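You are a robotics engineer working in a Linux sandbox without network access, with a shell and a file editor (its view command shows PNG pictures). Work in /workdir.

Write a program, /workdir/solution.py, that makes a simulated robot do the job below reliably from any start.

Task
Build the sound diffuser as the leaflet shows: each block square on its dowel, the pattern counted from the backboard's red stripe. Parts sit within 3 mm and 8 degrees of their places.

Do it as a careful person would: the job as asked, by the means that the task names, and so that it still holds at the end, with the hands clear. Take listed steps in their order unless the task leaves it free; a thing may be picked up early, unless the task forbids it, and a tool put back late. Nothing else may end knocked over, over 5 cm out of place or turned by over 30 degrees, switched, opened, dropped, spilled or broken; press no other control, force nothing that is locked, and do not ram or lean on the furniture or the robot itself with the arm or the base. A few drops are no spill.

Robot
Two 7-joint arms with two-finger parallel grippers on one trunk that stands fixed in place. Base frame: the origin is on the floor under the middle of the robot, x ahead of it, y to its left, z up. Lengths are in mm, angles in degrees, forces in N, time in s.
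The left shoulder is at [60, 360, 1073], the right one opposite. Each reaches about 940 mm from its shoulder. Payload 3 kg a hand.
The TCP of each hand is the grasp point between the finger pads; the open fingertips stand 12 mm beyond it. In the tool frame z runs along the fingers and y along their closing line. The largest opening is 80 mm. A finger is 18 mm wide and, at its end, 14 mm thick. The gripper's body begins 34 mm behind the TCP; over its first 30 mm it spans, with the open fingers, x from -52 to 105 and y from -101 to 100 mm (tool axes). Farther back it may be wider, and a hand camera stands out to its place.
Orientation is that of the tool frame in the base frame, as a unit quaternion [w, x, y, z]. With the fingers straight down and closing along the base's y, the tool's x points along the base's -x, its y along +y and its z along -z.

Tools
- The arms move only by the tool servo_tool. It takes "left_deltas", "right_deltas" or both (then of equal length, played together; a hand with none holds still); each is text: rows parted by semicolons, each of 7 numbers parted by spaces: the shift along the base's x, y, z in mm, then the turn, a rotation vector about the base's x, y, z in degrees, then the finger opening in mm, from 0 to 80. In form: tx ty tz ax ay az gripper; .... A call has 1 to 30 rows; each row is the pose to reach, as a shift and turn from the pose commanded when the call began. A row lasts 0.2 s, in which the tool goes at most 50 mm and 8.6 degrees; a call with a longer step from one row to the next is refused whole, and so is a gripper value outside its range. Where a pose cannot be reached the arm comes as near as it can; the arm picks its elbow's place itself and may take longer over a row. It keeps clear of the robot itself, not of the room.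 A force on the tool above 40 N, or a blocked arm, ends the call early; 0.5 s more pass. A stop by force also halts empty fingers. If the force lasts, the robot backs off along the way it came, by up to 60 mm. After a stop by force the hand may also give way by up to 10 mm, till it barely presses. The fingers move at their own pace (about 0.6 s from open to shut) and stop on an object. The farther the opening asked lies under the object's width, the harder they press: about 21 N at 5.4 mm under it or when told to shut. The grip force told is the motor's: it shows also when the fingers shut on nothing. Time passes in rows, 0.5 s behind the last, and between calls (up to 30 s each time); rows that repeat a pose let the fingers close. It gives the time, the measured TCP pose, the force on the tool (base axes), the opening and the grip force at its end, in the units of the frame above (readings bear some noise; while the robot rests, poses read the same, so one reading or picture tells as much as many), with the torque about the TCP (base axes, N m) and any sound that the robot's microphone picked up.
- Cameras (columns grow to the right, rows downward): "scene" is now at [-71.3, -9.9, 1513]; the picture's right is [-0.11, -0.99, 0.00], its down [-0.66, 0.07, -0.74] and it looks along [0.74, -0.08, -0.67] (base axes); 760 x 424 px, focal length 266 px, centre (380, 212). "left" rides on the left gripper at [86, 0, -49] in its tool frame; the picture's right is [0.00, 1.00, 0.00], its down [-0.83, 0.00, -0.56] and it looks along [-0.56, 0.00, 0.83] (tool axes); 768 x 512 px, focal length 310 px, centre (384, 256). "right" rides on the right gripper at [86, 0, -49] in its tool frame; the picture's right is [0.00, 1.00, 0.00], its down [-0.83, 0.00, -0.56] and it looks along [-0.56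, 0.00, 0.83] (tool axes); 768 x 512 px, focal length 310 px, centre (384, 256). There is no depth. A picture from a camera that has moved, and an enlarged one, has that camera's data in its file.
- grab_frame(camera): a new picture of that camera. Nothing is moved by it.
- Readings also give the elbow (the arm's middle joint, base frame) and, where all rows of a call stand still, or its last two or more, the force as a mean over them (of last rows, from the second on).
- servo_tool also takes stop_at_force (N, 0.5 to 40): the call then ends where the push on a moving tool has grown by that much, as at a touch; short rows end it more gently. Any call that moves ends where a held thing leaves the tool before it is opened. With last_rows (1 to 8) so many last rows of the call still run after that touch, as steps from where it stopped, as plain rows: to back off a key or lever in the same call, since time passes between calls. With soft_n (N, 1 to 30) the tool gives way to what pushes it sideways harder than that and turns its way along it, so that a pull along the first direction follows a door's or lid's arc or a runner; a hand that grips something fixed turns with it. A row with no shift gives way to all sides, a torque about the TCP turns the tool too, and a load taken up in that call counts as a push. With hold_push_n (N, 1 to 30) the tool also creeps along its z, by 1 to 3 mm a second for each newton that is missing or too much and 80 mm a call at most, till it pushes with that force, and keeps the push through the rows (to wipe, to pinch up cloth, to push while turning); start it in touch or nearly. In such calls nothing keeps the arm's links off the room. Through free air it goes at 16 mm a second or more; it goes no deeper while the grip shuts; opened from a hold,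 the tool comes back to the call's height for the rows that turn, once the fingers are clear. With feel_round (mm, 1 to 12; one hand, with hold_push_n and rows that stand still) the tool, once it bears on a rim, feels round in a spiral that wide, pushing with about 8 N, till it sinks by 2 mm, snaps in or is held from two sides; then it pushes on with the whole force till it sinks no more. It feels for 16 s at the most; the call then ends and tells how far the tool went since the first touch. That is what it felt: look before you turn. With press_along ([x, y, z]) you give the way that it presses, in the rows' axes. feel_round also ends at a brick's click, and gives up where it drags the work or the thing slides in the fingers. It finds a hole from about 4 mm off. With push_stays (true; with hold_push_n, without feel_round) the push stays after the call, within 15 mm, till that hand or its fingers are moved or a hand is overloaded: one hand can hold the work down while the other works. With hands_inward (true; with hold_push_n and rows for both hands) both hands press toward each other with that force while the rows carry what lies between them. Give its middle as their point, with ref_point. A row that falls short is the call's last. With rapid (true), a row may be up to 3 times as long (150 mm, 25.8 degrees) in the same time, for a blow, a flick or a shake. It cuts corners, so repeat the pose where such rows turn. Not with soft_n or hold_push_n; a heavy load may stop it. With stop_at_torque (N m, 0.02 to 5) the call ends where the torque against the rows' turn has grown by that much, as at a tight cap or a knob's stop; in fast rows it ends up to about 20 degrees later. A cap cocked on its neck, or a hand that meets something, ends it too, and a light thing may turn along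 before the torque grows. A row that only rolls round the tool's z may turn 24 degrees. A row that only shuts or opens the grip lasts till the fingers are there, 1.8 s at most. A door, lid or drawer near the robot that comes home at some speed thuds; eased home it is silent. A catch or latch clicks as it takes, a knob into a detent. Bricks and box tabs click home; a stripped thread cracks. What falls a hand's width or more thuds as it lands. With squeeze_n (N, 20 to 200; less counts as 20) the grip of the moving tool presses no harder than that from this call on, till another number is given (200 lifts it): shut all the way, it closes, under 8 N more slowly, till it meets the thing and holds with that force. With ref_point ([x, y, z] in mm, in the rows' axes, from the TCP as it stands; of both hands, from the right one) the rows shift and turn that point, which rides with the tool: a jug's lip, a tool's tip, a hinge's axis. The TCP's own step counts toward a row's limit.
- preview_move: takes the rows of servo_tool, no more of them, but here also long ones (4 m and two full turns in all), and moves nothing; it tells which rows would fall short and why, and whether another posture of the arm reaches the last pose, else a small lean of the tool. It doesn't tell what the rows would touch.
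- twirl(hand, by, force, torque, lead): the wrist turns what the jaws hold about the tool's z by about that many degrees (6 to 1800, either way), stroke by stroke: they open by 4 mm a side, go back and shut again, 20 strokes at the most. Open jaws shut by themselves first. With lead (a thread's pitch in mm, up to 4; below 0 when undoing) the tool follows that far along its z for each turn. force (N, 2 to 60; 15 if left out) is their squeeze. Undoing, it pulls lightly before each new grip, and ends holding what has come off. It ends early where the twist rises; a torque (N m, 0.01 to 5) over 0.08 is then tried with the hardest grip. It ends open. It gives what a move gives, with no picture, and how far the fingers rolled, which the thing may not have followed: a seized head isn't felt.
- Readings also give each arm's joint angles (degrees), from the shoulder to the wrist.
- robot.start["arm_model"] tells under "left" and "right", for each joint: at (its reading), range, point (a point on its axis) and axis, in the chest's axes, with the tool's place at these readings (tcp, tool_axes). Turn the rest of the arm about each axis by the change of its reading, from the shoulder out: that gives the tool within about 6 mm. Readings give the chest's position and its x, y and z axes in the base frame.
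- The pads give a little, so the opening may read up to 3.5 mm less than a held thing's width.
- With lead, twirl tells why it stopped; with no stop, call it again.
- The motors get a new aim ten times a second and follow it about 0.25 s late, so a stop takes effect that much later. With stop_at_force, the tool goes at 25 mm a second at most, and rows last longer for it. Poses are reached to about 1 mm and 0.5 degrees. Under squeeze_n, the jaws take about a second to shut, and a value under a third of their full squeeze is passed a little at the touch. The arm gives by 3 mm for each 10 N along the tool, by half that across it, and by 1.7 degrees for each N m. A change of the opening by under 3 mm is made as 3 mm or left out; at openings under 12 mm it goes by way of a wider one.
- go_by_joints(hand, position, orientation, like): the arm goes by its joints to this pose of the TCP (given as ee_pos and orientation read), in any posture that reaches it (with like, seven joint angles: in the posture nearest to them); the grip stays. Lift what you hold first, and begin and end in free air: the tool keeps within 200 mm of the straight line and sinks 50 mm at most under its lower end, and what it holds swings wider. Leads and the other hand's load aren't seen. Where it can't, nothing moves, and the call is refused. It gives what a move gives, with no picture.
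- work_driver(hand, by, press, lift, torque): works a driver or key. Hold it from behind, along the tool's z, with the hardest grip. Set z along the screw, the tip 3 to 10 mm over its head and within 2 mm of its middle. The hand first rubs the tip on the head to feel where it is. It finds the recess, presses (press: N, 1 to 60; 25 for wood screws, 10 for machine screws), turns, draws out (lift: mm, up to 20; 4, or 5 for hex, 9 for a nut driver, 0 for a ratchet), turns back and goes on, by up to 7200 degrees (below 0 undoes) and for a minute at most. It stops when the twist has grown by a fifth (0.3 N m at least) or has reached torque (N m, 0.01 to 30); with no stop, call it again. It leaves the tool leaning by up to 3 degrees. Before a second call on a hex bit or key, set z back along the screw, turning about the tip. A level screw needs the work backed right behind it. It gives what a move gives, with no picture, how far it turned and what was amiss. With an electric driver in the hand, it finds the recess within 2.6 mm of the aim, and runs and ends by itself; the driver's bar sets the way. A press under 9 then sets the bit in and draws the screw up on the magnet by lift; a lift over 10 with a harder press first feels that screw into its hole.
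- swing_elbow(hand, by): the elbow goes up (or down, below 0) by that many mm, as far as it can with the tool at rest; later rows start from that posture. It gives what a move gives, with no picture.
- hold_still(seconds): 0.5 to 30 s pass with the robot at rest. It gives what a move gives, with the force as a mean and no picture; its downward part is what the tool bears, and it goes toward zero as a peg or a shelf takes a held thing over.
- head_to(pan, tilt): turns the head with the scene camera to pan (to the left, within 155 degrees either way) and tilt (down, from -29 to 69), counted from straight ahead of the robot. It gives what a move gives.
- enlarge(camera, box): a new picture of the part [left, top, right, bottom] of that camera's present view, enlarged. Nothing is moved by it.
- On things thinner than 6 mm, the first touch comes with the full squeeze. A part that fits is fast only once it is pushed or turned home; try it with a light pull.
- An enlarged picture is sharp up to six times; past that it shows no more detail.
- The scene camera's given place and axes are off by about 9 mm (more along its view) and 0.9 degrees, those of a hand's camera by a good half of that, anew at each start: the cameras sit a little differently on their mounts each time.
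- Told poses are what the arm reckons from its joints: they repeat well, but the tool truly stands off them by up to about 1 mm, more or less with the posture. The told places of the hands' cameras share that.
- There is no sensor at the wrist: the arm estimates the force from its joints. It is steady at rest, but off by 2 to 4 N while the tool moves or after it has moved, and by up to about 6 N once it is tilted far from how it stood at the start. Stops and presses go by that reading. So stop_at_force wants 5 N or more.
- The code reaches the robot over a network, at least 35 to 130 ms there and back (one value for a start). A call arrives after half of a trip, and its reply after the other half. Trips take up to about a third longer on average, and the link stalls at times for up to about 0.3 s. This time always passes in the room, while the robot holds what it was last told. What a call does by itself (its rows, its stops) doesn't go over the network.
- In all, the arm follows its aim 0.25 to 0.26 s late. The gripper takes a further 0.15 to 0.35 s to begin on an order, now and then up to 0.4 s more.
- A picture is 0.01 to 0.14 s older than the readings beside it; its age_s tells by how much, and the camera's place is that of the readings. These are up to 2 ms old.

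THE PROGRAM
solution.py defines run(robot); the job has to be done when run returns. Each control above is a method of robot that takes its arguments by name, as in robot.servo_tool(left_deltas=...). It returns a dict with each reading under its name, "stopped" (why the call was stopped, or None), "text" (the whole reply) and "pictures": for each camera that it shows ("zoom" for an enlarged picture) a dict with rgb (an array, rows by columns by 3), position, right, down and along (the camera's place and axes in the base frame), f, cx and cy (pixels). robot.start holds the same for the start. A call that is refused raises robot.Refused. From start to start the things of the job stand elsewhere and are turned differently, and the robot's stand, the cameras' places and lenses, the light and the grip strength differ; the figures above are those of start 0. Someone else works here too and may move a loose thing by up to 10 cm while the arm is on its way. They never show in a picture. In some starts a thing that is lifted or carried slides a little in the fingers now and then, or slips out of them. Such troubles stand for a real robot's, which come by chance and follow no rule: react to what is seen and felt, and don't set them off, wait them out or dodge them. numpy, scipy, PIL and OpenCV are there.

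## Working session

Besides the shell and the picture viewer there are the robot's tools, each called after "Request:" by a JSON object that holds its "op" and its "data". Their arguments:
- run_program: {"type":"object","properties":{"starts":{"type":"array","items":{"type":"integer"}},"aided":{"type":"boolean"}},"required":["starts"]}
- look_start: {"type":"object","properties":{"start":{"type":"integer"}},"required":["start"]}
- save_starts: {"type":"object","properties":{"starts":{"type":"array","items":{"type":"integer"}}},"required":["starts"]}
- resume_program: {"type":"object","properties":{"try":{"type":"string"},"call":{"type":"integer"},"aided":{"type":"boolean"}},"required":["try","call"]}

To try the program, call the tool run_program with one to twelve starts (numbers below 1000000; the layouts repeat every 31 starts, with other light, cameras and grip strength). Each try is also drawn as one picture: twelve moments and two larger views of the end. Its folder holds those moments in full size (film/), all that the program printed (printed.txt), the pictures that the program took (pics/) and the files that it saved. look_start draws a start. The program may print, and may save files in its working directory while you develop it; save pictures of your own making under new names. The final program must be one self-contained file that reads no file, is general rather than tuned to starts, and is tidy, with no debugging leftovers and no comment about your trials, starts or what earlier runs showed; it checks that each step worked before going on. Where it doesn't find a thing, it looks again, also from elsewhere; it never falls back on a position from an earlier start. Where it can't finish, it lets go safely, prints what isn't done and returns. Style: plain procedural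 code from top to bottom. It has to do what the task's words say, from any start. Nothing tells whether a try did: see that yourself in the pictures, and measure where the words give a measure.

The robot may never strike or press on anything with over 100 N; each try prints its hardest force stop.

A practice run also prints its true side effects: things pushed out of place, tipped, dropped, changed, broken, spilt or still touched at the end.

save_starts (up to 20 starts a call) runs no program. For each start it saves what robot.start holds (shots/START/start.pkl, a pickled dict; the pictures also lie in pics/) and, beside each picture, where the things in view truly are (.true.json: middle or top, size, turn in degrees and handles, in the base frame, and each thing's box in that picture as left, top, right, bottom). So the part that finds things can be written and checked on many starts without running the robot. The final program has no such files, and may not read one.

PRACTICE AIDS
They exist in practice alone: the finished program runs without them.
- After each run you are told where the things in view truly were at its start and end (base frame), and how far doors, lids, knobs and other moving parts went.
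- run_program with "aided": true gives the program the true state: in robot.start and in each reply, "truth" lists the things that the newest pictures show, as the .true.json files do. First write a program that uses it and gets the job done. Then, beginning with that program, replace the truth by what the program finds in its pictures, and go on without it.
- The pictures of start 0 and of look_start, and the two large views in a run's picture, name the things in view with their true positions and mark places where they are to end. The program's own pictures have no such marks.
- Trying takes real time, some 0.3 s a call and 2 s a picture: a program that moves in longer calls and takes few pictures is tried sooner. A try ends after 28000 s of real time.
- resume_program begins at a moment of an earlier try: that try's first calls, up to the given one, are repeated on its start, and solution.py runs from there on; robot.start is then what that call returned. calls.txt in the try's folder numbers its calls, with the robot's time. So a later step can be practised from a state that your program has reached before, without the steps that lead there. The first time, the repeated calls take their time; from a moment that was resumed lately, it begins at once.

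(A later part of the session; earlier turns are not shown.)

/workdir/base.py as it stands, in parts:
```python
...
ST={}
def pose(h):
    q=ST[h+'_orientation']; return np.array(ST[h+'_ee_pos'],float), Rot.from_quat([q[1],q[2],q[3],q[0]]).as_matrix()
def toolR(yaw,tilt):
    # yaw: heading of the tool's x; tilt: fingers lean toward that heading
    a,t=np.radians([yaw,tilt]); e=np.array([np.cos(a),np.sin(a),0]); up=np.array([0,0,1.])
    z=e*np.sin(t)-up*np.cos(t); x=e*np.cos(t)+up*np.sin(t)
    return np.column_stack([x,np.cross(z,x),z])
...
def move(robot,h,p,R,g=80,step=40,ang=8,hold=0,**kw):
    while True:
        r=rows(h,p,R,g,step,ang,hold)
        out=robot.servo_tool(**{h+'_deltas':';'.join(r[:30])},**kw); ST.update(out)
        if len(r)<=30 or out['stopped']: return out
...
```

Request:
{"op": "run_program", "data": {"starts": [25]}}

```text
start 25: the program ran to its end; ended at 26 s after 28 calls; force stops 0; side effects: none; picture: runs/006_start25/film.png
truly, at the start (base frame, mm): dowel backboard middle [769.0, -66.0, 756.0], turned -86.0 degrees; low block middle [676.0, 92.0, 755.0], turned -98.0 degrees; low block middle [704.0, 171.0, 764.0], turned -90.0 degrees; low block middle [823.0, -219.0, 755.0], turned -12.0 degrees; low block middle [713.0, -390.0, 764.0], turned 16.0 degrees; short block middle [855.0, 185.0, 776.0], turned 125.0 degrees; short block middle [704.0, 249.0, 776.0], turned -91.0 degrees; short block middle [599.0, -109.0, 767.0], turned -54.0 degrees; short block middle [681.0, -314.0, 776.0], turned -18.0 degrees; medium block middle [775.0, 261.0, 789.0], turned 24.0 degrees; medium block middle [614.0, 349.0, 762.0], turned -173.0 degrees; medium block middle [782.0, -311.0, 789.0], turned -86.0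 degrees; medium block middle [904.0, -493.0, 775.0], turned -167.0 degrees; tall block middle [782.0, 171.0, 801.0], turned -91.0 degrees; tall block middle [829.0, 343.0, 762.0], turned -60.0 degrees; tall block middle [782.0, -389.0, 801.0], turned -85.0 degrees
truly, at the end (base frame, mm): dowel backboard middle [769.0, -66.0, 756.0], turned -86.0 degrees; low block middle [676.0, 92.0, 755.0], turned -98.0 degrees; low block middle [704.0, 171.0, 764.0], turned -90.0 degrees; low block middle [823.0, -219.0, 755.0], turned -12.0 degrees; low block middle [713.0, -390.0, 764.0], turned 16.0 degrees; short block middle [855.0, 185.0, 776.0], turned 125.0 degrees; short block middle [704.0, 249.0, 776.0], turned -91.0 degrees; short block middle [599.0, -109.0, 767.0], turned -54.0 degrees; short block middle [681.0, -314.0, 776.0], turned -18.0 degrees; medium block middle [775.0, 261.0, 789.0], turned 24.0 degrees; medium block middle [614.0, 349.0, 762.0], turned -173.0 degrees; medium block middle [782.0, -311.0, 789.0], turned -86.0 degrees; medium block middle [904.0, -493.0, 775.0], turned -167.0 degrees; tall block middle [782.0, 171.0, 801.0], turned -91.0 degrees; tall block middle [829.0, 343.0, 762.0], turned -60.0 degrees; tall block middle [782.0, -389.0, 801.0], turned -85.0 degrees
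[17.3, 34.4, 9.1, 87.5, -6.0, 58.6, 28.1] [699.7, -67.2, 950.8] None
[17.8, 43.5, 8.2, 83.1, -7.0, 53.9, 27.4] [719.8, -64.6, 879.2] None
[4.7, 46.8, 22.9, 72.5, -18.4, 64.4, -61.0] [759.8, -100.4, 930.1] None
[5.6, 47.4, 19.8, 84.8, -58.5, 26.5, -116.9] [800.2, -65.8, 900.1] None
[9.7, 51.4, 13.5, 86.3, -65.6, 20.7, -106.3] [780.1, -66.7, 829.7] None
```

```bash
cd /workdir; python3 - <<'E'
import pickle,cv2,numpy as np
log=pickle.load(open('runs/006_start25/log.pkl','rb'))
I=[cv2.resize(l[2]['rgb'][...,::-1],(768,512)) if l[1]=='scene' else l[2]['rgb'][...,::-1] for l in log]
print([(l[1],l[2]['f']) for l in log])
cv2.imwrite('pics/a.png',np.vstack([np.hstack([I[0],I[3]]),np.hstack([I[11],I[12]]),np.hstack([I[14],I[15]])]))
E
```

```text
[('left', 309.9), ('left', 973.3), ('left', 309.9), ('left', 1155.2), ('right', 309.9), ('right', 613.3), ('right', 309.9), ('right', 463.0), ('right', 309.9), ('right', 534.2), ('right', 309.9), ('right', 492.7), ('right', 309.9), ('right', 342.4), ('scene', 1827.9), ('scene', 1777.2)]
```

View /workdir/pics/a.png

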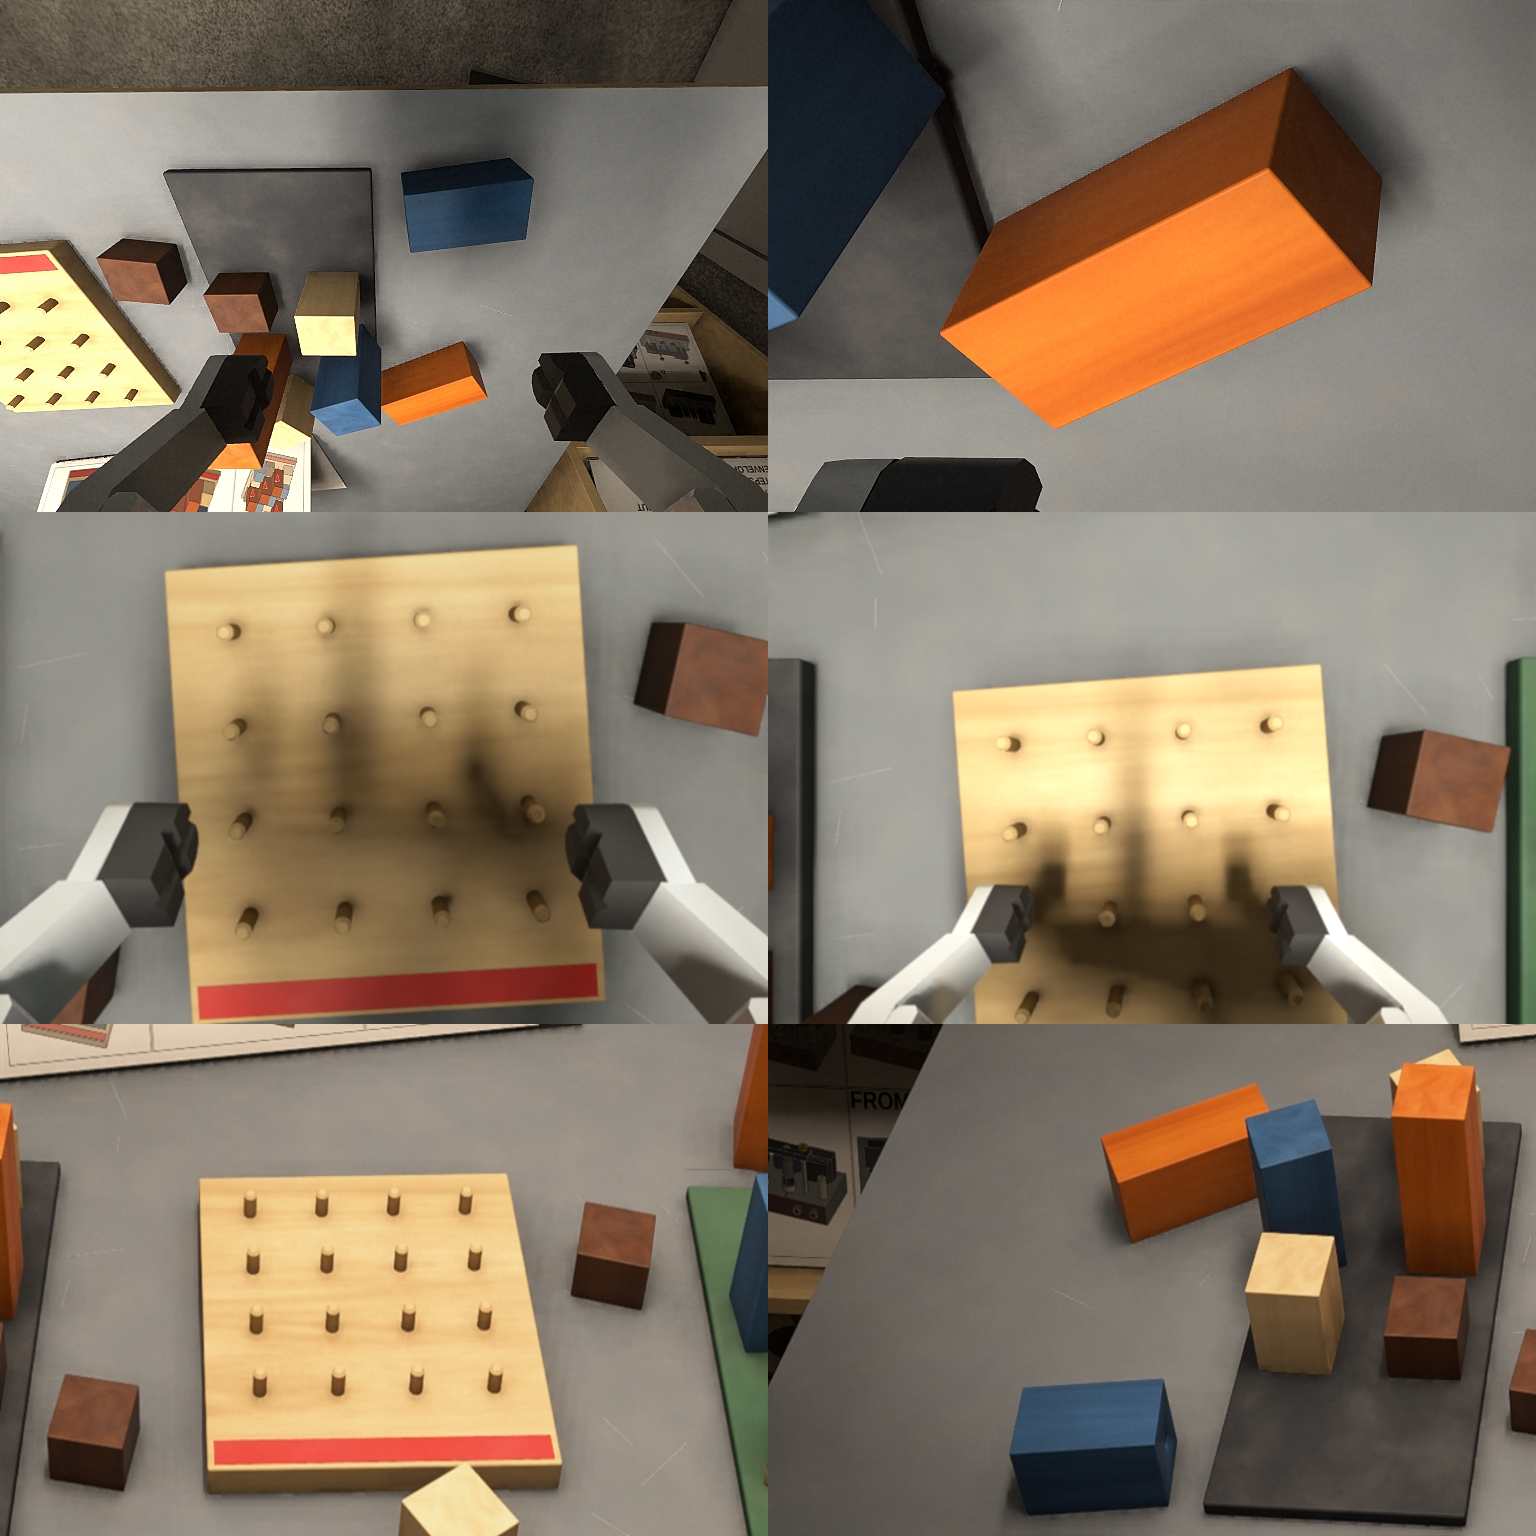

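```bash
cd /workdir; python3 - <<'E'
import pickle,cv2,numpy as np
from base import *
from scipy.optimize import least_squares
log=pickle.load(open('runs/006_start25/log.pkl','rb'))
# per-view PnP on the board's top corners, then rectify
def refine(c,corn):
    im=cv2.GaussianBlur(c['rgb'].astype(np.float32),(0,0),1); yb=(im[...,0]-im[...,2])/(im.sum(2)+30)
    L=[]
    for k in range(4):
        a,b=corn[k],corn[(k+1)%4]; n=np.array([b[1]-a[1],a[0]-b[0]]); n/=np.linalg.norm(n); P=[]
        for t in np.linspace(.08,.92,40):
            s=np.arange(-5,5.01,.25); q=(a+(b-a)*t+s[:,None]*n).astype(np.float32)
            v=cv2.remap(im,q[None,:,0],q[None,:,1],cv2.INTER_CUBIC)[0]; g=np.linalg.norm(np.gradient(v,axis=0),axis=1); P.append(q[g.argmax()])
        vx,vy,x,y=cv2.fitLine(np.array(P),cv2.DIST_L1,0,.01,.01).ravel(); L.append(np.cross([x,y,1],[x+vx,y+vy,1]))
    C=np.array([np.cross(L[k-1],L[k]) for k in range(4)]); return C[:,:2]/C[:,2:]
outs=[]
for idx,corn in [(11,np.array([[165,59],[577,33],[604,488],[192,513.]])),(14,np.array([[200,155],[507,150],[561,442],[207,447.]])*[760/768,424/512])]:
    c=log[idx][2]; C=refine(c,corn); print(C.round(1))
    M=np.array([[-100,110,0],[100,110,0],[100,-110,0],[-100,-110,0.]])
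    K=np.array([[c['f'],0,c['cx']-.5],[0,c['f'],c['cy']-.5],[0,0,1]])
    ok,rv,tv=cv2.solvePnP(M,C.astype(float),K,None,flags=cv2.SOLVEPNP_IPPE); print(np.abs(cv2.projectPoints(M,rv,tv,K,None)[0][:,0]-C).max())
    Rc=np.array([c['right'],c['down'],c['along']]); print('centre',c['position']+Rc.T@tv.ravel())
    X,Y=np.meshgrid(np.arange(-110,110,1/3),np.arange(120,-135,-1/3))
    for z in ([0] if idx==14 else [14]):
        u=cv2.projectPoints(np.stack([X,Y,X*0+z],-1).reshape(-1,3),rv,tv,K,None)[0].reshape(*X.shape,2).astype(np.float32)
        o=cv2.remap(c['rgb'][...,::-1].copy(),u[...,0],u[...,1],cv2.INTER_CUBIC)
        for i in range(4):
            for j in range(4):
                cv2.circle(o,(int(((i-1.5)*46+110)*3),int((120-((j-1.5)*46+10))*3)),12,(255,0,0),1)
        for y in [-92,-108,-110,-128]: cv2.line(o,(0,(120-y)*3),(80,(120-y)*3),(0,255,0),1)
        outs.append(o)
cv2.imwrite('pics/a.png',np.hstack(outs))
E
```

```text
[[164.7  58.1]
 [576.8  32.6]
 [604.8 487. ]
 [191.8 514.4]]
0.6784466130646081
centre [761.39536822 -66.67682417 750.49257129]
[[196.7 127.6]
 [501.2 123.5]
 [555.7 364.1]
 [204.9 369.5]]
0.14596695259848502
centre [755.51088778 -56.96932625 746.08698901]
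```

View /workdir/pics/a.png

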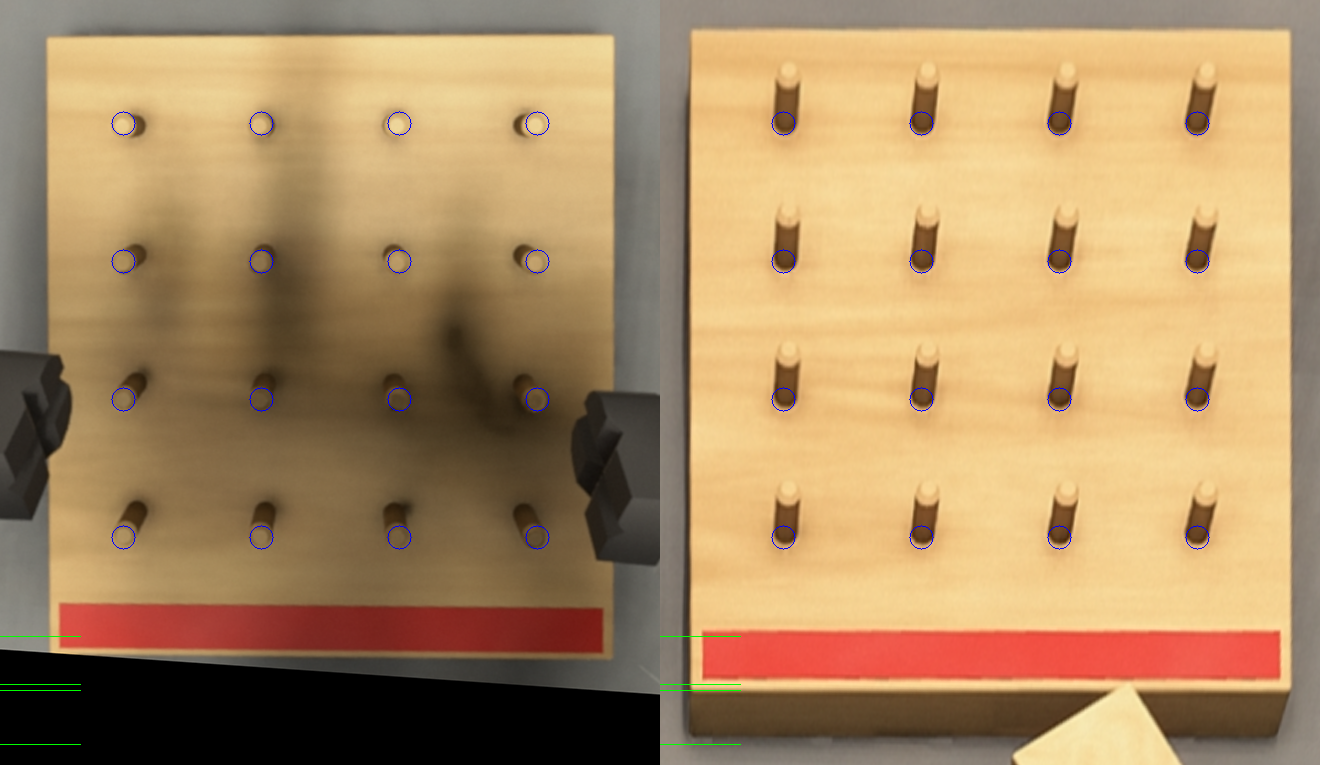

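```bash
cd /workdir; python3 -c "
import json
for t in json.load(open('shots/3/pics/000_scene.true.json'))['things']: print(t['name'],t['centre'],t['yaw'])"
cat base.py > solution.py; cat >> solution.py <<'E'
import pickle
def run(robot):
    ST.update(robot.start); log=[]; h='left'
    T=robot.start['truth']; T=T['things'] if isinstance(T,dict) else T
    move(robot,'right',[500,-480,1150],toolR(180,0))
    def rep(s,o): print(s,o[h+'_ee_pos'],o[h+'_force'],o[h+'_torque'],o[h+'_finger_gap'],o[h+'_finger_force'],o['stopped'],o['clock'],[l for l in o['text'].split('\n') if not any(l.startswith(k) for k in ('left','right','chest','head','clock'))])
    def shot():
        log.append((dict(ST),h,robot.grab_frame(camera=h)['pictures'][h]))
    b=min([t for t in T if t['name']=='low block' and t['centre'][1]>0],key=lambda t:t['centre'][0]); print(b)
    yaw=180+(b['yaw']+45)%90-45
    P=np.array([b['centre'][0],b['centre'][1],b['foot_top_z'][1]-9]); R=toolR(yaw,0)
    move(robot,h,[P[0],P[1],950],R); move(robot,h,P+[0,0,20],R,70); shot(); rep('at',move(robot,h,P,R,70,step=10)); rep('at',move(robot,h,P,R,70,step=10))
    rep('shut',move(robot,h,P,R,0,hold=4)); shot()
    rep('lift',move(robot,h,P+[0,0,130],R,0)); shot()
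    R=toolR(180,0); D=np.array([743+10-69,-20+69,758+21.])
    move(robot,h,D+[0,0,120],R,0); 
    for off in [(0,0),(1,0),(2,0),(3,0),(4,0),(-2,0),(-3,0),(-4,0),(0,2),(0,3),(0,-2),(0,-3)]:
        Q=D+[*off,0]
        move(robot,h,Q+[0,0,20],R,0); rep('above',move(robot,h,Q+[0,0,20],R,0,hold=2))
        if off==(0,0): shot()
        rep(off,move(robot,h,Q+[0,0,-3],R,0,step=3,stop_at_force=8))
        if off==(0,0): shot()
        p,_=pose(h); rep(' up',move(robot,h,[p[0],p[1],D[2]+20],R,0,step=5))
    move(robot,h,D+[0,0,20],R,0);move(robot,h,D+[0,0,20],R,0)
    rep('fin',move(robot,h,D+[0,0,-3],R,0,step=3,stop_at_force=8))
    p,_=pose(h); rep('push',move(robot,h,p,R,0,hold=8,hold_push_n=20)); shot()
    p,_=pose(h); rep('open',move(robot,h,p,R,54,hold=3)); 
    rep('up',move(robot,h,p+[0,0,80],R,54)); shot()
    pickle.dump(log,open('log.pkl','wb'))
E
```

```text
dowel backboard [743.0, -20.0, 756.0] -90.0
low block [625.0, 259.0, 764.0] -10.0
low block [702.0, 232.0, 764.0] -91.0
low block [745.0, -172.0, 755.0] 101.0
low block [704.0, -339.0, 764.0] -94.0
short block [903.0, 65.0, 767.0] 105.0
short block [720.0, 295.0, 776.0] -1.0
short block [675.0, -447.0, 767.0] 24.0
short block [704.0, -261.0, 776.0] -93.0
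medium block [781.0, 309.0, 789.0] -87.0
medium block [778.0, 138.0, 780.0] -67.0
medium block [782.0, -261.0, 789.0] -86.0
medium block [935.0, -308.0, 780.0] 26.0
tall block [780.0, 231.0, 801.0] -92.0
tall block [948.0, 322.0, 792.0] -128.0
tall block [784.0, -321.0, 801.0] 5.0
```

Request:
{"op": "run_program", "data": {"starts": [3], "aided": true}}

```text
start 3: the program ran to its end; ended at 81 s after 69 calls; force stops 0; side effects: none; picture: runs/007_start3/film.png
truly, at the start (base frame, mm): dowel backboard middle [743.0, -20.0, 756.0], turned -90.0 degrees; low block middle [625.0, 259.0, 764.0], turned -10.0 degrees; low block middle [702.0, 232.0, 764.0], turned -91.0 degrees; low block middle [745.0, -172.0, 755.0], turned 101.0 degrees; low block middle [704.0, -339.0, 764.0], turned -94.0 degrees; short block middle [903.0, 65.0, 767.0], turned 105.0 degrees; short block middle [720.0, 295.0, 776.0], turned -1.0 degrees; short block middle [675.0, -447.0, 767.0], turned 24.0 degrees; short block middle [704.0, -261.0, 776.0], turned -93.0 degrees; medium block middle [781.0, 309.0, 789.0], turned -87.0 degrees; medium block middle [778.0, 138.0, 780.0], turned -67.0 degrees; medium block middle [782.0, -261.0, 789.0], turned -86.0 degrees; medium block middle [935.0, -308.0, 780.0], turned 26.0 degrees; tall block middle [780.0, 231.0, 801.0], turned -92.0 degrees; tall block middle [948.0, 322.0, 792.0], turned -128.0 degrees; tall block middle [784.0, -321.0, 801.0], turned 5.0 degrees
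truly, at the end (base frame, mm): dowel backboard middle [740.0, -19.0, 756.0], turned -89.0 degrees; low block middle [681.0, 48.0, 773.0], turned 1.0 degrees; low block middle [702.0, 232.0, 764.0], turned -91.0 degrees; low block middle [745.0, -172.0, 755.0], turned 101.0 degrees; low block middle [704.0, -339.0, 764.0], turned -94.0 degrees; short block middle [903.0, 65.0, 767.0], turned 105.0 degrees; short block middle [720.0, 295.0, 776.0], turned -1.0 degrees; short block middle [675.0, -447.0, 767.0], turned 24.0 degrees; short block middle [704.0, -261.0, 776.0], turned -93.0 degrees; medium block middle [781.0, 309.0, 789.0], turned -87.0 degrees; medium block middle [778.0, 138.0, 780.0], turned -67.0 degrees; medium block middle [782.0, -261.0, 789.0], turned -86.0 degrees; medium block middle [935.0, -308.0, 780.0], turned 26.0 degrees; tall block middle [780.0, 231.0, 801.0], turned -92.0 degrees; tall block middle [948.0, 322.0, 792.0], turned -128.0 degrees; tall block middle [784.0, -321.0, 801.0], turned 5.0 degrees
s the tool got"]
 up [684.3, 50.9, 799.1] [0.4, -1.6, -0.7] [0.15, 0.13, -0.04] 43.5 43.8 None 58.2 []
above [683.6, 52.1, 798.8] [0.2, -1.8, -0.2] [0.2, 0.13, 0.04] 43.5 43.6 None 60.2 []
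(0, 3) [684.7, 51.7, 792.8] [1.7, -0.8, 0.8] [0.04, 0.15, 0.01] 43.5 43.6 stopped in row 5 (left hand): the force on the tool changed by as much as was asked; the commanded pose now lies on the row's line, as far along as the tool got 61.9 ["stopped in row 5 (left hand): the force on the tool changed by as much as was asked; the commanded pose now lies on the row's line, as far along as the tool got"]
 up [684.4, 52.0, 798.8] [1.1, -1.2, -1.1] [0.1, 0.21, -0.1] 43.5 44.4 None 62.8 []
above [684.0, 47.8, 799.0] [0.1, -0.5, -0.9] [0.14, 0.13, -0.08] 43.5 44.2 None 64.8 []
(0, -2) [684.1, 47.4, 792.9] [0.7, -1.1, -0.3] [0.05, 0.14, 0.09] 43.5 43.8 stopped in row 4 (left hand): the force on the tool changed by as much as was asked; the commanded pose now lies on the row's line, as far along as the tool got 66.2 ["stopped in row 4 (left hand): the force on the tool changed by as much as was asked; the commanded pose now lies on the row's line, as far along as the tool got"]
 up [683.8, 47.6, 798.5] [0.8, -1.7, -1.9] [0.16, 0.15, -0.01] 43.5 43.6 None 67.2 []
above [684.3, 46.5, 798.9] [0.0, -1.0, -1.3] [0.15, 0.03, 0.14] 43.5 44.2 None 69.2 []
(0, -3) [684.7, 46.4, 792.9] [0.8, -0.9, -0.5] [-0.02, 0.07, 0.13] 43.5 44.2 stopped in row 4 (left hand): the force on the tool changed by as much as was asked; the commanded pose now lies on the row's line, as far along as the tool got 70.6 ["stopped in row 4 (left hand): the force on the tool changed by as much as was asked; the commanded pose now lies on the row's line, as far along as the tool got"]
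 up [684.1, 46.5, 798.4] [1.6, 0.1, -1.3] [0.02, 0.28, 0.02] 43.5 43.9 None 71.6 []
fin [683.6, 48.7, 792.6] [0.9, 0.7, -0.1] [-0.08, 0.12, 0.12] 43.5 44.0 stopped in row 5 (left hand): the force on the tool changed by as much as was asked; the commanded pose now lies on the row's line, as far along as the tool got 74.8 ["stopped in row 5 (left hand): the force on the tool changed by as much as was asked; the commanded pose now lies on the row's line, as far along as the tool got"]
push [683.0, 48.1, 790.3] [-8.6, 3.0, 19.1] [0.04, 0.45, 0.1] 43.5 44.5 None 77.1 []
open [683.6, 49.1, 779.6] [-0.4, 0.0, -1.3] [-0.05, -0.01, -0.05] 53.4 0.2 None 79.6 []
up [683.0, 47.6, 870.6] [-0.3, -1.3, -0.3] [0.14, -0.03, -0.01] 53.4 0.0 None 80.9 []
```

```bash
cd /workdir; cut -c1-110 runs/007_start3/printed.txt; python3 - <<'E'
import pickle,cv2,numpy as np
log=pickle.load(open('runs/007_start3/log.pkl','rb'))
I=[l[2]['rgb'][...,::-1] for l in log]; print(len(I))
cv2.imwrite('pics/a.png',np.vstack([np.hstack([I[0],I[1]]),np.hstack([I[3],I[5]])]))
E
```

```text
{'name': 'low block', 'centre': [625.0, 259.0, 764.0], 'size': [44.0, 44.0, 30.0], 'yaw': -10.0, 'tilt': 0, 'f
at [625.4, 259.3, 769.8] [0.0, -0.6, 0.2] [0.15, 0.19, 0.06] 69.9 0.0 None 5.8 []
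at [624.4, 259.7, 770.1] [0.5, -0.4, 0.5] [0.11, 0.12, 0.03] 69.9 0.0 None 6.6 []
shut [625.0, 258.1, 770.2] [0.6, -0.4, 0.4] [0.05, 0.18, 0.05] 43.5 44.1 None 8.2 []
lift [625.0, 259.7, 900.4] [1.3, -0.2, -1.1] [0.0, 0.17, 0.02] 43.5 44.2 None 9.8 []
above [684.2, 48.9, 799.0] [0.4, 0.1, -0.3] [-0.07, 0.17, 0.11] 43.5 44.5 None 14.2 []
(0, 0) [684.8, 48.4, 778.7] [2.0, -0.6, 5.4] [0.2, 0.29, 0.1] 43.5 44.2 None 16.5 []
 up [683.6, 48.8, 796.3] [0.8, -0.2, -1.1] [-0.02, 0.2, 0.01] 43.5 43.9 None 18.1 []
above [685.2, 48.6, 799.5] [1.0, -0.8, -1.3] [0.0, 0.16, -0.01] 43.5 44.2 None 20.1 []
(1, 0) [685.0, 48.3, 791.2] [-0.3, -0.8, -0.9] [0.08, 0.12, 0.04] 43.5 44.2 stopped in row 5 (left hand): the 
 up [685.2, 48.5, 798.7] [0.5, -0.4, -1.6] [-0.03, 0.05, -0.06] 43.5 43.6 None 22.6 []
above [686.5, 48.4, 798.3] [1.2, -0.1, -0.1] [-0.12, 0.2, 0.12] 43.5 43.9 None 24.5 []
(2, 0) [685.7, 48.9, 791.6] [-1.9, 0.4, 0.5] [-0.03, 0.29, -0.09] 43.5 44.3 stopped in row 5 (left hand): the 
 up [685.9, 48.7, 798.4] [1.0, -0.6, -1.9] [0.09, 0.12, -0.03] 43.5 43.8 None 27.2 []
above [687.0, 48.9, 799.2] [0.4, -0.6, -1.5] [0.02, 0.07, -0.06] 43.5 43.7 None 29.1 []
(3, 0) [687.0, 48.4, 792.9] [1.3, -0.1, 0.0] [0.04, 0.34, 0.07] 43.5 44.3 stopped in row 4 (left hand): the fo
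 up [686.9, 49.3, 798.4] [0.6, -0.3, -1.0] [0.0, 0.15, -0.05] 43.5 44.2 None 31.6 []
above [687.7, 48.8, 798.8] [1.3, -1.0, -0.8] [0.08, 0.22, 0.0] 43.5 44.0 None 33.5 []
(4, 0) [688.2, 48.9, 792.9] [0.6, -0.8, -0.6] [0.1, 0.16, 0.0] 43.5 44.2 stopped in row 5 (left hand): the for
 up [688.0, 49.1, 798.3] [0.5, -1.3, -2.3] [0.17, 0.16, 0.02] 43.5 44.2 None 36.1 []
above [681.7, 49.1, 799.6] [1.3, -0.8, -2.1] [0.0, 0.27, -0.05] 43.5 43.9 None 38.0 []
(-2, 0) [682.3, 48.5, 778.8] [0.6, 0.1, 0.4] [-0.05, 0.1, 0.08] 43.5 44.3 stopped in row 8 (left hand): the fo
 up [681.7, 49.3, 798.8] [0.9, -0.1, -1.3] [0.04, 0.18, -0.05] 43.5 44.1 None 42.1 []
above [681.2, 48.7, 799.7] [0.8, -0.1, -1.7] [-0.02, 0.23, 0.15] 43.5 44.4 None 44.0 []
(-3, 0) [681.5, 49.0, 778.6] [1.5, -0.6, 0.6] [0.11, 0.08, 0.05] 43.5 44.4 stopped in row 8 (left hand): the f
 up [680.8, 49.1, 799.2] [1.5, -0.8, -1.2] [0.09, 0.19, 0.01] 43.5 44.7 None 48.0 []
above [679.8, 49.1, 799.1] [1.5, -1.3, -0.5] [0.04, 0.24, 0.03] 43.5 44.2 None 50.0 []
(-4, 0) [681.1, 48.7, 778.9] [-0.6, 0.5, 6.2] [0.24, 0.27, -0.01] 43.5 44.3 None 52.1 []
 up [679.8, 48.9, 795.9] [-0.3, -1.3, -0.9] [0.02, -0.09, -0.04] 43.5 44.2 None 53.7 []
above [684.4, 51.0, 799.6] [1.5, -1.6, -0.8] [0.2, 0.24, -0.09] 43.5 44.3 None 55.7 []
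(0, 2) [684.8, 50.7, 792.7] [0.7, -1.1, 0.5] [0.16, 0.12, -0.03] 43.5 43.6 stopped in row 5 (left hand): the f
 up [684.3, 50.9, 799.1] [0.4, -1.6, -0.7] [0.15, 0.13, -0.04] 43.5 43.8 None 58.2 []
above [683.6, 52.1, 798.8] [0.2, -1.8, -0.2] [0.2, 0.13, 0.04] 43.5 43.6 None 60.2 []
(0, 3) [684.7, 51.7, 792.8] [1.7, -0.8, 0.8] [0.04, 0.15, 0.01] 43.5 43.6 stopped in row 5 (left hand): the fo
 up [684.4, 52.0, 798.8] [1.1, -1.2, -1.1] [0.1, 0.21, -0.1] 43.5 44.4 None 62.8 []
above [684.0, 47.8, 799.0] [0.1, -0.5, -0.9] [0.14, 0.13, -0.08] 43.5 44.2 None 64.8 []
(0, -2) [684.1, 47.4, 792.9] [0.7, -1.1, -0.3] [0.05, 0.14, 0.09] 43.5 43.8 stopped in row 4 (left hand): the 
 up [683.8, 47.6, 798.5] [0.8, -1.7, -1.9] [0.16, 0.15, -0.01] 43.5 43.6 None 67.2 []
above [684.3, 46.5, 798.9] [0.0, -1.0, -1.3] [0.15, 0.03, 0.14] 43.5 44.2 None 69.2 []
(0, -3) [684.7, 46.4, 792.9] [0.8, -0.9, -0.5] [-0.02, 0.07, 0.13] 43.5 44.2 stopped in row 4 (left hand): the
 up [684.1, 46.5, 798.4] [1.6, 0.1, -1.3] [0.02, 0.28, 0.02] 43.5 43.9 None 71.6 []
fin [683.6, 48.7, 792.6] [0.9, 0.7, -0.1] [-0.08, 0.12, 0.12] 43.5 44.0 stopped in row 5 (left hand): the forc
push [683.0, 48.1, 790.3] [-8.6, 3.0, 19.1] [0.04, 0.45, 0.1] 43.5 44.5 None 77.1 []
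open [683.6, 49.1, 779.6] [-0.4, 0.0, -1.3] [-0.05, -0.01, -0.05] 53.4 0.2 None 79.6 []
up [683.0, 47.6, 870.6] [-0.3, -1.3, -0.3] [0.14, -0.03, -0.01] 53.4 0.0 None 80.9 []
7
```

View /workdir/pics/a.png

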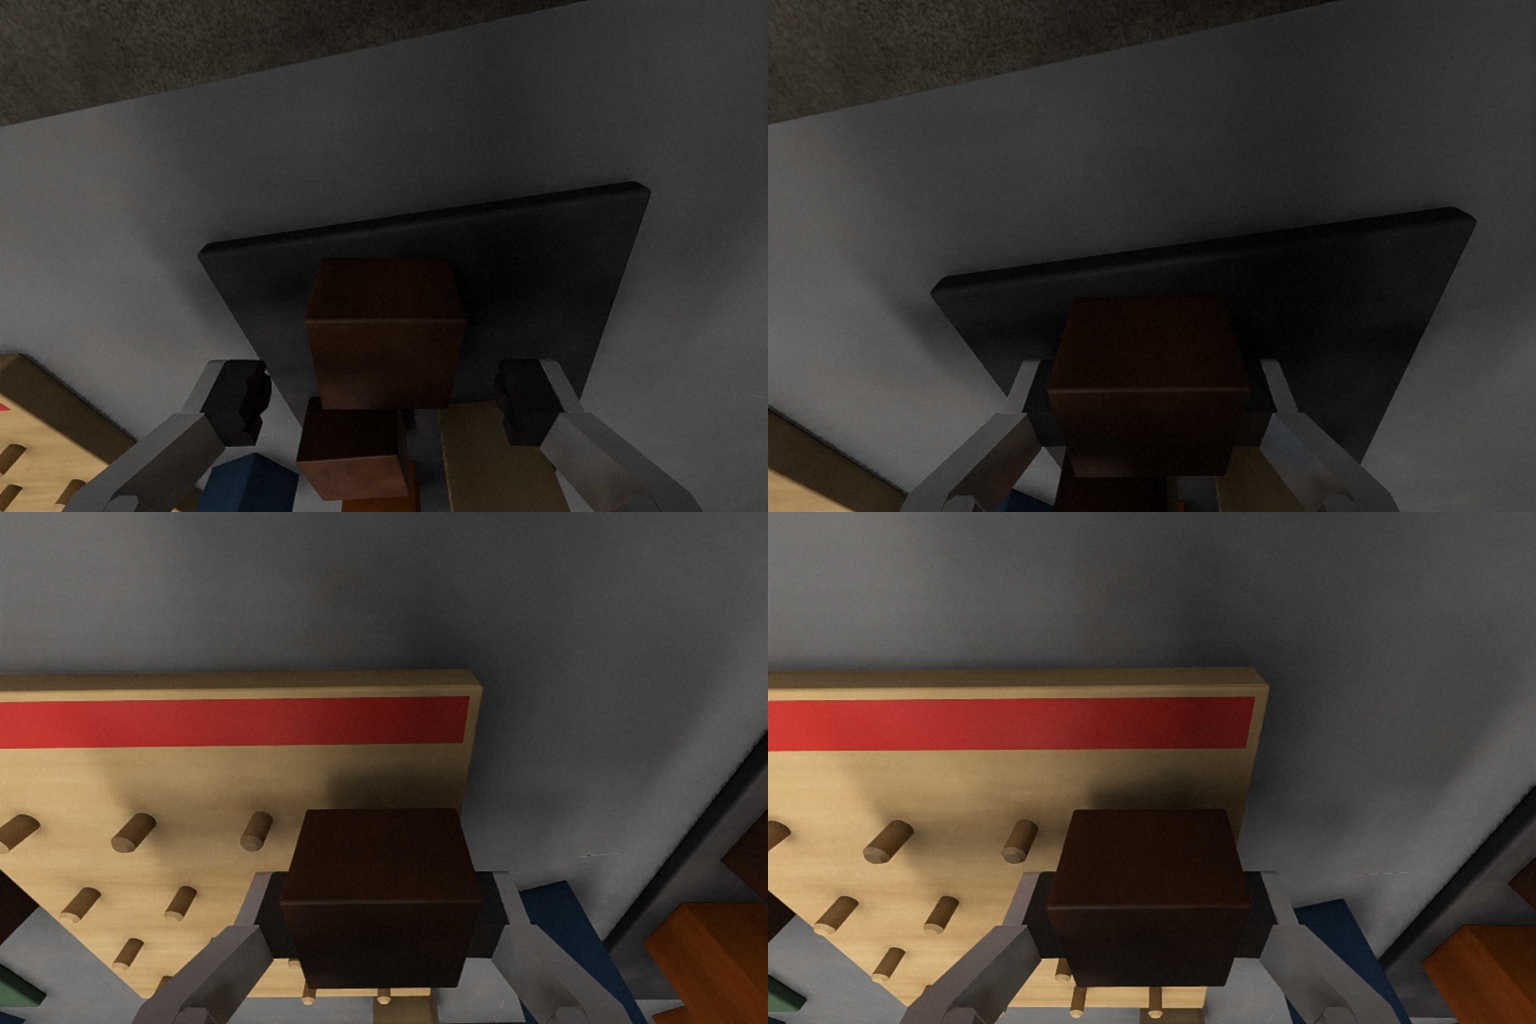

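```bash
cd /workdir
cat base.py > solution.py; cat >> solution.py <<'E'
import time
def run(robot):
    ST.update(robot.start); h='right'; t0=time.time()
    move(robot,'left',[550,450,1150],toolR(180,0))
    move(robot,h,[600,-200,1000],toolR(-90,0)); R=toolR(10,34); move(robot,h,[800,-100,950],R)
    def go(d,n=1,hold=0,**kw):
        r=['%.2f %.2f %.2f 0 0 0 80'%tuple(np.array(d)*min(i,n)/n) for i in range(1,n+1+hold)]
        o=robot.servo_tool(right_deltas=';'.join(r),**kw); ST.update(o); return o
    C=pose(h)[0].copy()
    for d,n,hold in [((0,0,0),1,0),((0,0,0),1,0),((0,0,0),3,0),((.5,0,0),1,0),((.5,0,0),1,0),((0,.5,0),1,0),((0,.5,0),1,3),((0,0,-20),2,0),((0,0,-20),4,0),((0,0,-20),8,0),((0,0,60),2,0),((0,0,0),1,0),((-1,-1,0),1,0),((0,0,-20),2,3),((0,0,-20),2,3),((0,0,40),2,3),((30,0,0),2,0),((-30,0,0),2,0),((0,30,0),2,0),((0,-30,0),2,0),((30,0,0),2,0),((-30,0,0),2,0)]:
        o=go(d,n,hold); C+=d; p,Rm=pose(h); print(d,n,hold,(p-C).round(1),Rot.from_matrix(Rm@R.T).as_rotvec(degrees=True).round(2),o['right_force'])
    for i in range(3):
        o=robot.hold_still(seconds=1); ST.update(o); print('still',(pose(h)[0]-C).round(1))
    R=toolR(0,48); move(robot,h,[900,-330,920],R)
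    for x in [940,960,970,980,990,1000]:
        o=move(robot,h,[x,-330,920],R,step=10); print(x,o['right_ee_pos'],o['right_joint angles'],Rot.from_matrix(pose(h)[1]@R.T).as_rotvec(degrees=True).round(2),o['stopped'],o['right_force'])
    print(o['text'])
    print(time.time()-t0,o['clock'])
E
```

```text
(no output)
```

Request:
{"op": "run_program", "data": {"starts": [1]}}

```text
start 1: the program ran to its end; ended at 46 s after 35 calls; force stops 0; side effects: none; picture: runs/008_start1/film.png
truly, at the start (base frame, mm): dowel backboard middle [762.0, 6.0, 756.0], turned -95.0 degrees; low block middle [666.0, 187.0, 755.0], turned -131.0 degrees; low block middle [704.0, 271.0, 764.0], turned -90.0 degrees; low block middle [705.0, -389.0, 755.0], turned 112.0 degrees; low block middle [697.0, -288.0, 764.0], turned -94.0 degrees; short block middle [834.0, 176.0, 767.0], turned 97.0 degrees; short block middle [704.0, 349.0, 776.0], turned -91.0 degrees; short block middle [570.0, -283.0, 773.0], turned -72.0 degrees; short block middle [659.0, -188.0, 776.0], turned -14.0 degrees; medium block middle [782.0, 349.0, 789.0], turned -86.0 degrees; medium block middle [756.0, 161.0, 780.0], turned 19.0 degrees; medium block middle [762.0, -206.0, 789.0], turned 17.0 degrees; medium block middle [860.0, -253.0, 789.0], turned 128.0 degrees; tall block middle [782.0, 271.0, 801.0], turned -91.0 degrees; tall block middle [596.0, 303.0, 801.0], turned -76.0 degrees; tall block middle [775.0, -288.0, 801.0], turned -85.0 degrees
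truly, at the end (base frame, mm): dowel backboard middle [762.0, 6.0, 756.0], turned -95.0 degrees; low block middle [666.0, 187.0, 755.0], turned -131.0 degrees; low block middle [704.0, 271.0, 764.0], turned -90.0 degrees; low block middle [705.0, -389.0, 755.0], turned 112.0 degrees; low block middle [697.0, -288.0, 764.0], turned -94.0 degrees; short block middle [834.0, 176.0, 767.0], turned 97.0 degrees; short block middle [704.0, 349.0, 776.0], turned -91.0 degrees; short block middle [570.0, -283.0, 773.0], turned -72.0 degrees; short block middle [659.0, -188.0, 776.0], turned -14.0 degrees; medium block middle [782.0, 349.0, 789.0], turned -86.0 degrees; medium block middle [756.0, 161.0, 780.0], turned 19.0 degrees; medium block middle [762.0, -206.0, 789.0], turned 17.0 degrees; medium block middle [860.0, -253.0, 789.0], turned 128.0 degrees; tall block middle [782.0, 271.0, 801.0], turned -91.0 degrees; tall block middle [596.0, 303.0, 801.0], turned -76.0 degrees; tall block middle [775.0, -288.0, 801.0], turned -85.0 degrees

(0, 0, 0) 1 0 [-0.2  0.1  0. ] [ 0.21 -0.42 -0.35] [-0.9, -1.1, -0.4]
(-1, -1, 0) 1 0 [-0.3  0.   0.2] [ 0.1  -0.43 -0.39] [-0.9, -0.8, -0.3]
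(0, 0, -20) 2 3 [-0.4  0.   0.4] [ 0.21 -0.42 -0.35] [-1.6, -1.5, -1.7]
(0, 0, -20) 2 3 [-0.2  0.   0.3] [ 0.21 -0.42 -0.35] [-1.8, -1.0, 0.0]
(0, 0, 40) 2 3 [-0.4  0.6 -0.1] [ 0.21 -0.42 -0.35] [-1.3, -1.7, -0.8]
(30, 0, 0) 2 0 [-0.6 -0.1  0.1] [ 0.08 -0.21 -0.38] [-1.8, -1.5, 0.1]
(-30, 0, 0) 2 0 [-0.7  0.   0. ] [ 0.21 -0.42 -0.35] [-0.1, -1.6, -0.9]
(0, 30, 0) 2 0 [-0.5  0.1 -0.2] [ 0.01 -0.32 -0.53] [-1.6, -1.7, -1.0]
(0, -30, 0) 2 0 [0.3 0.  0.8] [ 0.21 -0.42 -0.35] [-1.3, -1.6, -0.1]
(30, 0, 0) 2 0 [-0.5  0.1 -0.1] [ 0.03 -0.07 -0.28] [-1.5, -2.1, 0.0]
(-30, 0, 0) 2 0 [-0.4 -0.4  0. ] [ 0.04 -0.21 -0.27] [-1.2, -1.9, -0.6]
still [-0.4 -0.3  0.3]
still [-0.4 -0.3  0.4]
still [-0.4 -0.3  0.4]
940 [940.2, -331.1, 919.9] [-9.3, 61.3, 13.5, 64.8, -43.0, 8.6, -148.1] [-0.1  -0.01 -0.05] None [-0.4, -1.8, -1.4]
960 [960.5, -329.7, 920.5] [-9.3, 67.1, 17.1, 54.9, -40.7, 13.4, -153.6] [-0.1  -0.01 -0.05] None [-1.2, -1.6, 0.4]
970 [969.5, -330.0, 919.3] [-8.8, 70.5, 18.7, 49.3, -39.5, 15.7, -156.4] [-0.1  -0.01 -0.05] None [-0.9, -2.7, 0.5]
980 [980.3, -329.6, 920.3] [-7.5, 75.9, 21.1, 39.5, -37.2, 20.0, -161.3] [-0.05 -0.01  0.1 ] None [-1.6, -1.5, -0.1]
990 [985.6, -330.4, 920.2] [-5.6, 81.3, 22.7, 29.6, -34.6, 23.9, -166.1] [-0.05 -0.01  0.1 ] None [-0.8, -2.4, -0.2]
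1000 [986.3, -330.3, 920.3] [-4.3, 83.2, 21.8, 25.8, -32.1, 25.2, -168.0] [-0.05 -0.05  0.1 ] None [-1.2, -2.3, -0.5]
clock: 45.6
left_ee_pos: [549.9, 450.2, 1149.9]
left_orientation: [0.0, 0.001, 1.0, 0.0]
left_force: [-2.0, -0.1, -1.6]
left_torque: [-0.06, -0.23, -0.04]
left_finger_gap: 80.0
left_finger_force: 0.1
left_joint angles: [-4.4, -11.2, -5.5, 119.4, -1.1, 71.8, -9.6]
left_elbow: [77.9, 369.0, 1398.9]
right_ee_pos: [986.3, -330.3, 920.3]
right_orientation: [0.0, 0.913, 0.001, 0.407]
right_force: [-1.2, -2.3, -0.5]
right_torque: [0.35, -0.19, 0.34]
right_finger_gap: 80.0
right_finger_force: 0.0
right_joint angles: [-4.3, 83.2, 21.8, 25.8, -32.1, 25.2, -168.0]
right_elbow: [383.9, -354.1, 1033.8]
right hand out of reach, approached as far as the arm can: row 1 (row 1: the arm is stretched; short by 7.0 mm and 0.0 degrees)
right joints allow a turn about the tool's z of: [300.0, -40.0]
chest position: [-0.1, -0.1, 1073.1]
chest axes: [[1.0, 0.0, 0.0001], [0.0, 1.0, 0.0], [-0.0001, 0.0, 1.0]]
head pan, tilt: [-4.4, 44.0]
22.736525535583496 45.6
```

```bash
cd /workdir; cat runs/008_start1/printed.txt | head -40
```

```text
(0, 0, 0) 1 0 [-0.3  0.1  0.1] [ 0.21 -0.42 -0.35] [-1.2, -1.3, -0.5]
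(0, 0, 0) 1 0 [-0.3  0.1  0.2] [ 0.21 -0.42 -0.35] [-1.2, -1.3, -0.5]
(0, 0, 0) 3 0 [-0.3  0.1  0.1] [ 0.21 -0.42 -0.35] [-1.1, -1.4, -0.4]
(0.5, 0, 0) 1 0 [-0.7  0.1  0.2] [ 0.21 -0.42 -0.35] [-1.2, -1.3, -0.4]
(0.5, 0, 0) 1 0 [-0.1 -0.1  0.4] [ 0.21 -0.42 -0.35] [-0.9, -1.4, -0.9]
(0, 0.5, 0) 1 0 [-0.1  0.6  0.1] [ 0.21 -0.42 -0.35] [-0.4, -1.3, -0.8]
(0, 0.5, 0) 1 3 [-0.1  0.1  0.1] [ 0.21 -0.42 -0.35] [-0.4, -1.4, -0.7]
(0, 0, -20) 2 0 [ 0.   0.8 -0.6] [ 0.21 -0.42 -0.35] [-0.9, -1.5, 0.5]
(0, 0, -20) 4 0 [-0.3  0.5  0.5] [ 0.21 -0.42 -0.35] [-1.7, -1.1, 0.2]
(0, 0, -20) 8 0 [0.1 0.2 0.3] [ 0.21 -0.42 -0.35] [-1.4, -1.2, 1.1]
(0, 0, 60) 2 0 [-0.3  0.2 -0.9] [ 0.09 -0.32 -0.38] [-0.7, -0.5, -0.4]
(0, 0, 0) 1 0 [-0.2  0.1  0. ] [ 0.21 -0.42 -0.35] [-0.9, -1.1, -0.4]
(-1, -1, 0) 1 0 [-0.3  0.   0.2] [ 0.1  -0.43 -0.39] [-0.9, -0.8, -0.3]
(0, 0, -20) 2 3 [-0.4  0.   0.4] [ 0.21 -0.42 -0.35] [-1.6, -1.5, -1.7]
(0, 0, -20) 2 3 [-0.2  0.   0.3] [ 0.21 -0.42 -0.35] [-1.8, -1.0, 0.0]
(0, 0, 40) 2 3 [-0.4  0.6 -0.1] [ 0.21 -0.42 -0.35] [-1.3, -1.7, -0.8]
(30, 0, 0) 2 0 [-0.6 -0.1  0.1] [ 0.08 -0.21 -0.38] [-1.8, -1.5, 0.1]
(-30, 0, 0) 2 0 [-0.7  0.   0. ] [ 0.21 -0.42 -0.35] [-0.1, -1.6, -0.9]
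(0, 30, 0) 2 0 [-0.5  0.1 -0.2] [ 0.01 -0.32 -0.53] [-1.6, -1.7, -1.0]
(0, -30, 0) 2 0 [0.3 0.  0.8] [ 0.21 -0.42 -0.35] [-1.3, -1.6, -0.1]
(30, 0, 0) 2 0 [-0.5  0.1 -0.1] [ 0.03 -0.07 -0.28] [-1.5, -2.1, 0.0]
(-30, 0, 0) 2 0 [-0.4 -0.4  0. ] [ 0.04 -0.21 -0.27] [-1.2, -1.9, -0.6]
still [-0.4 -0.3  0.3]
still [-0.4 -0.3  0.4]
still [-0.4 -0.3  0.4]
940 [940.2, -331.1, 919.9] [-9.3, 61.3, 13.5, 64.8, -43.0, 8.6, -148.1] [-0.1  -0.01 -0.05] None [-0.4, -1.8, -1.4]
960 [960.5, -329.7, 920.5] [-9.3, 67.1, 17.1, 54.9, -40.7, 13.4, -153.6] [-0.1  -0.01 -0.05] None [-1.2, -1.6, 0.4]
970 [969.5, -330.0, 919.3] [-8.8, 70.5, 18.7, 49.3, -39.5, 15.7, -156.4] [-0.1  -0.01 -0.05] None [-0.9, -2.7, 0.5]
980 [980.3, -329.6, 920.3] [-7.5, 75.9, 21.1, 39.5, -37.2, 20.0, -161.3] [-0.05 -0.01  0.1 ] None [-1.6, -1.5, -0.1]
990 [985.6, -330.4, 920.2] [-5.6, 81.3, 22.7, 29.6, -34.6, 23.9, -166.1] [-0.05 -0.01  0.1 ] None [-0.8, -2.4, -0.2]
1000 [986.3, -330.3, 920.3] [-4.3, 83.2, 21.8, 25.8, -32.1, 25.2, -168.0] [-0.05 -0.05  0.1 ] None [-1.2, -2.3, -0.5]
clock: 45.6
left_ee_pos: [549.9, 450.2, 1149.9]
left_orientation: [0.0, 0.001, 1.0, 0.0]
left_force: [-2.0, -0.1, -1.6]
left_torque: [-0.06, -0.23, -0.04]
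left_finger_gap: 80.0
left_finger_force: 0.1
left_joint angles: [-4.4, -11.2, -5.5, 119.4, -1.1, 71.8, -9.6]
left_elbow: [77.9, 369.0, 1398.9]
```

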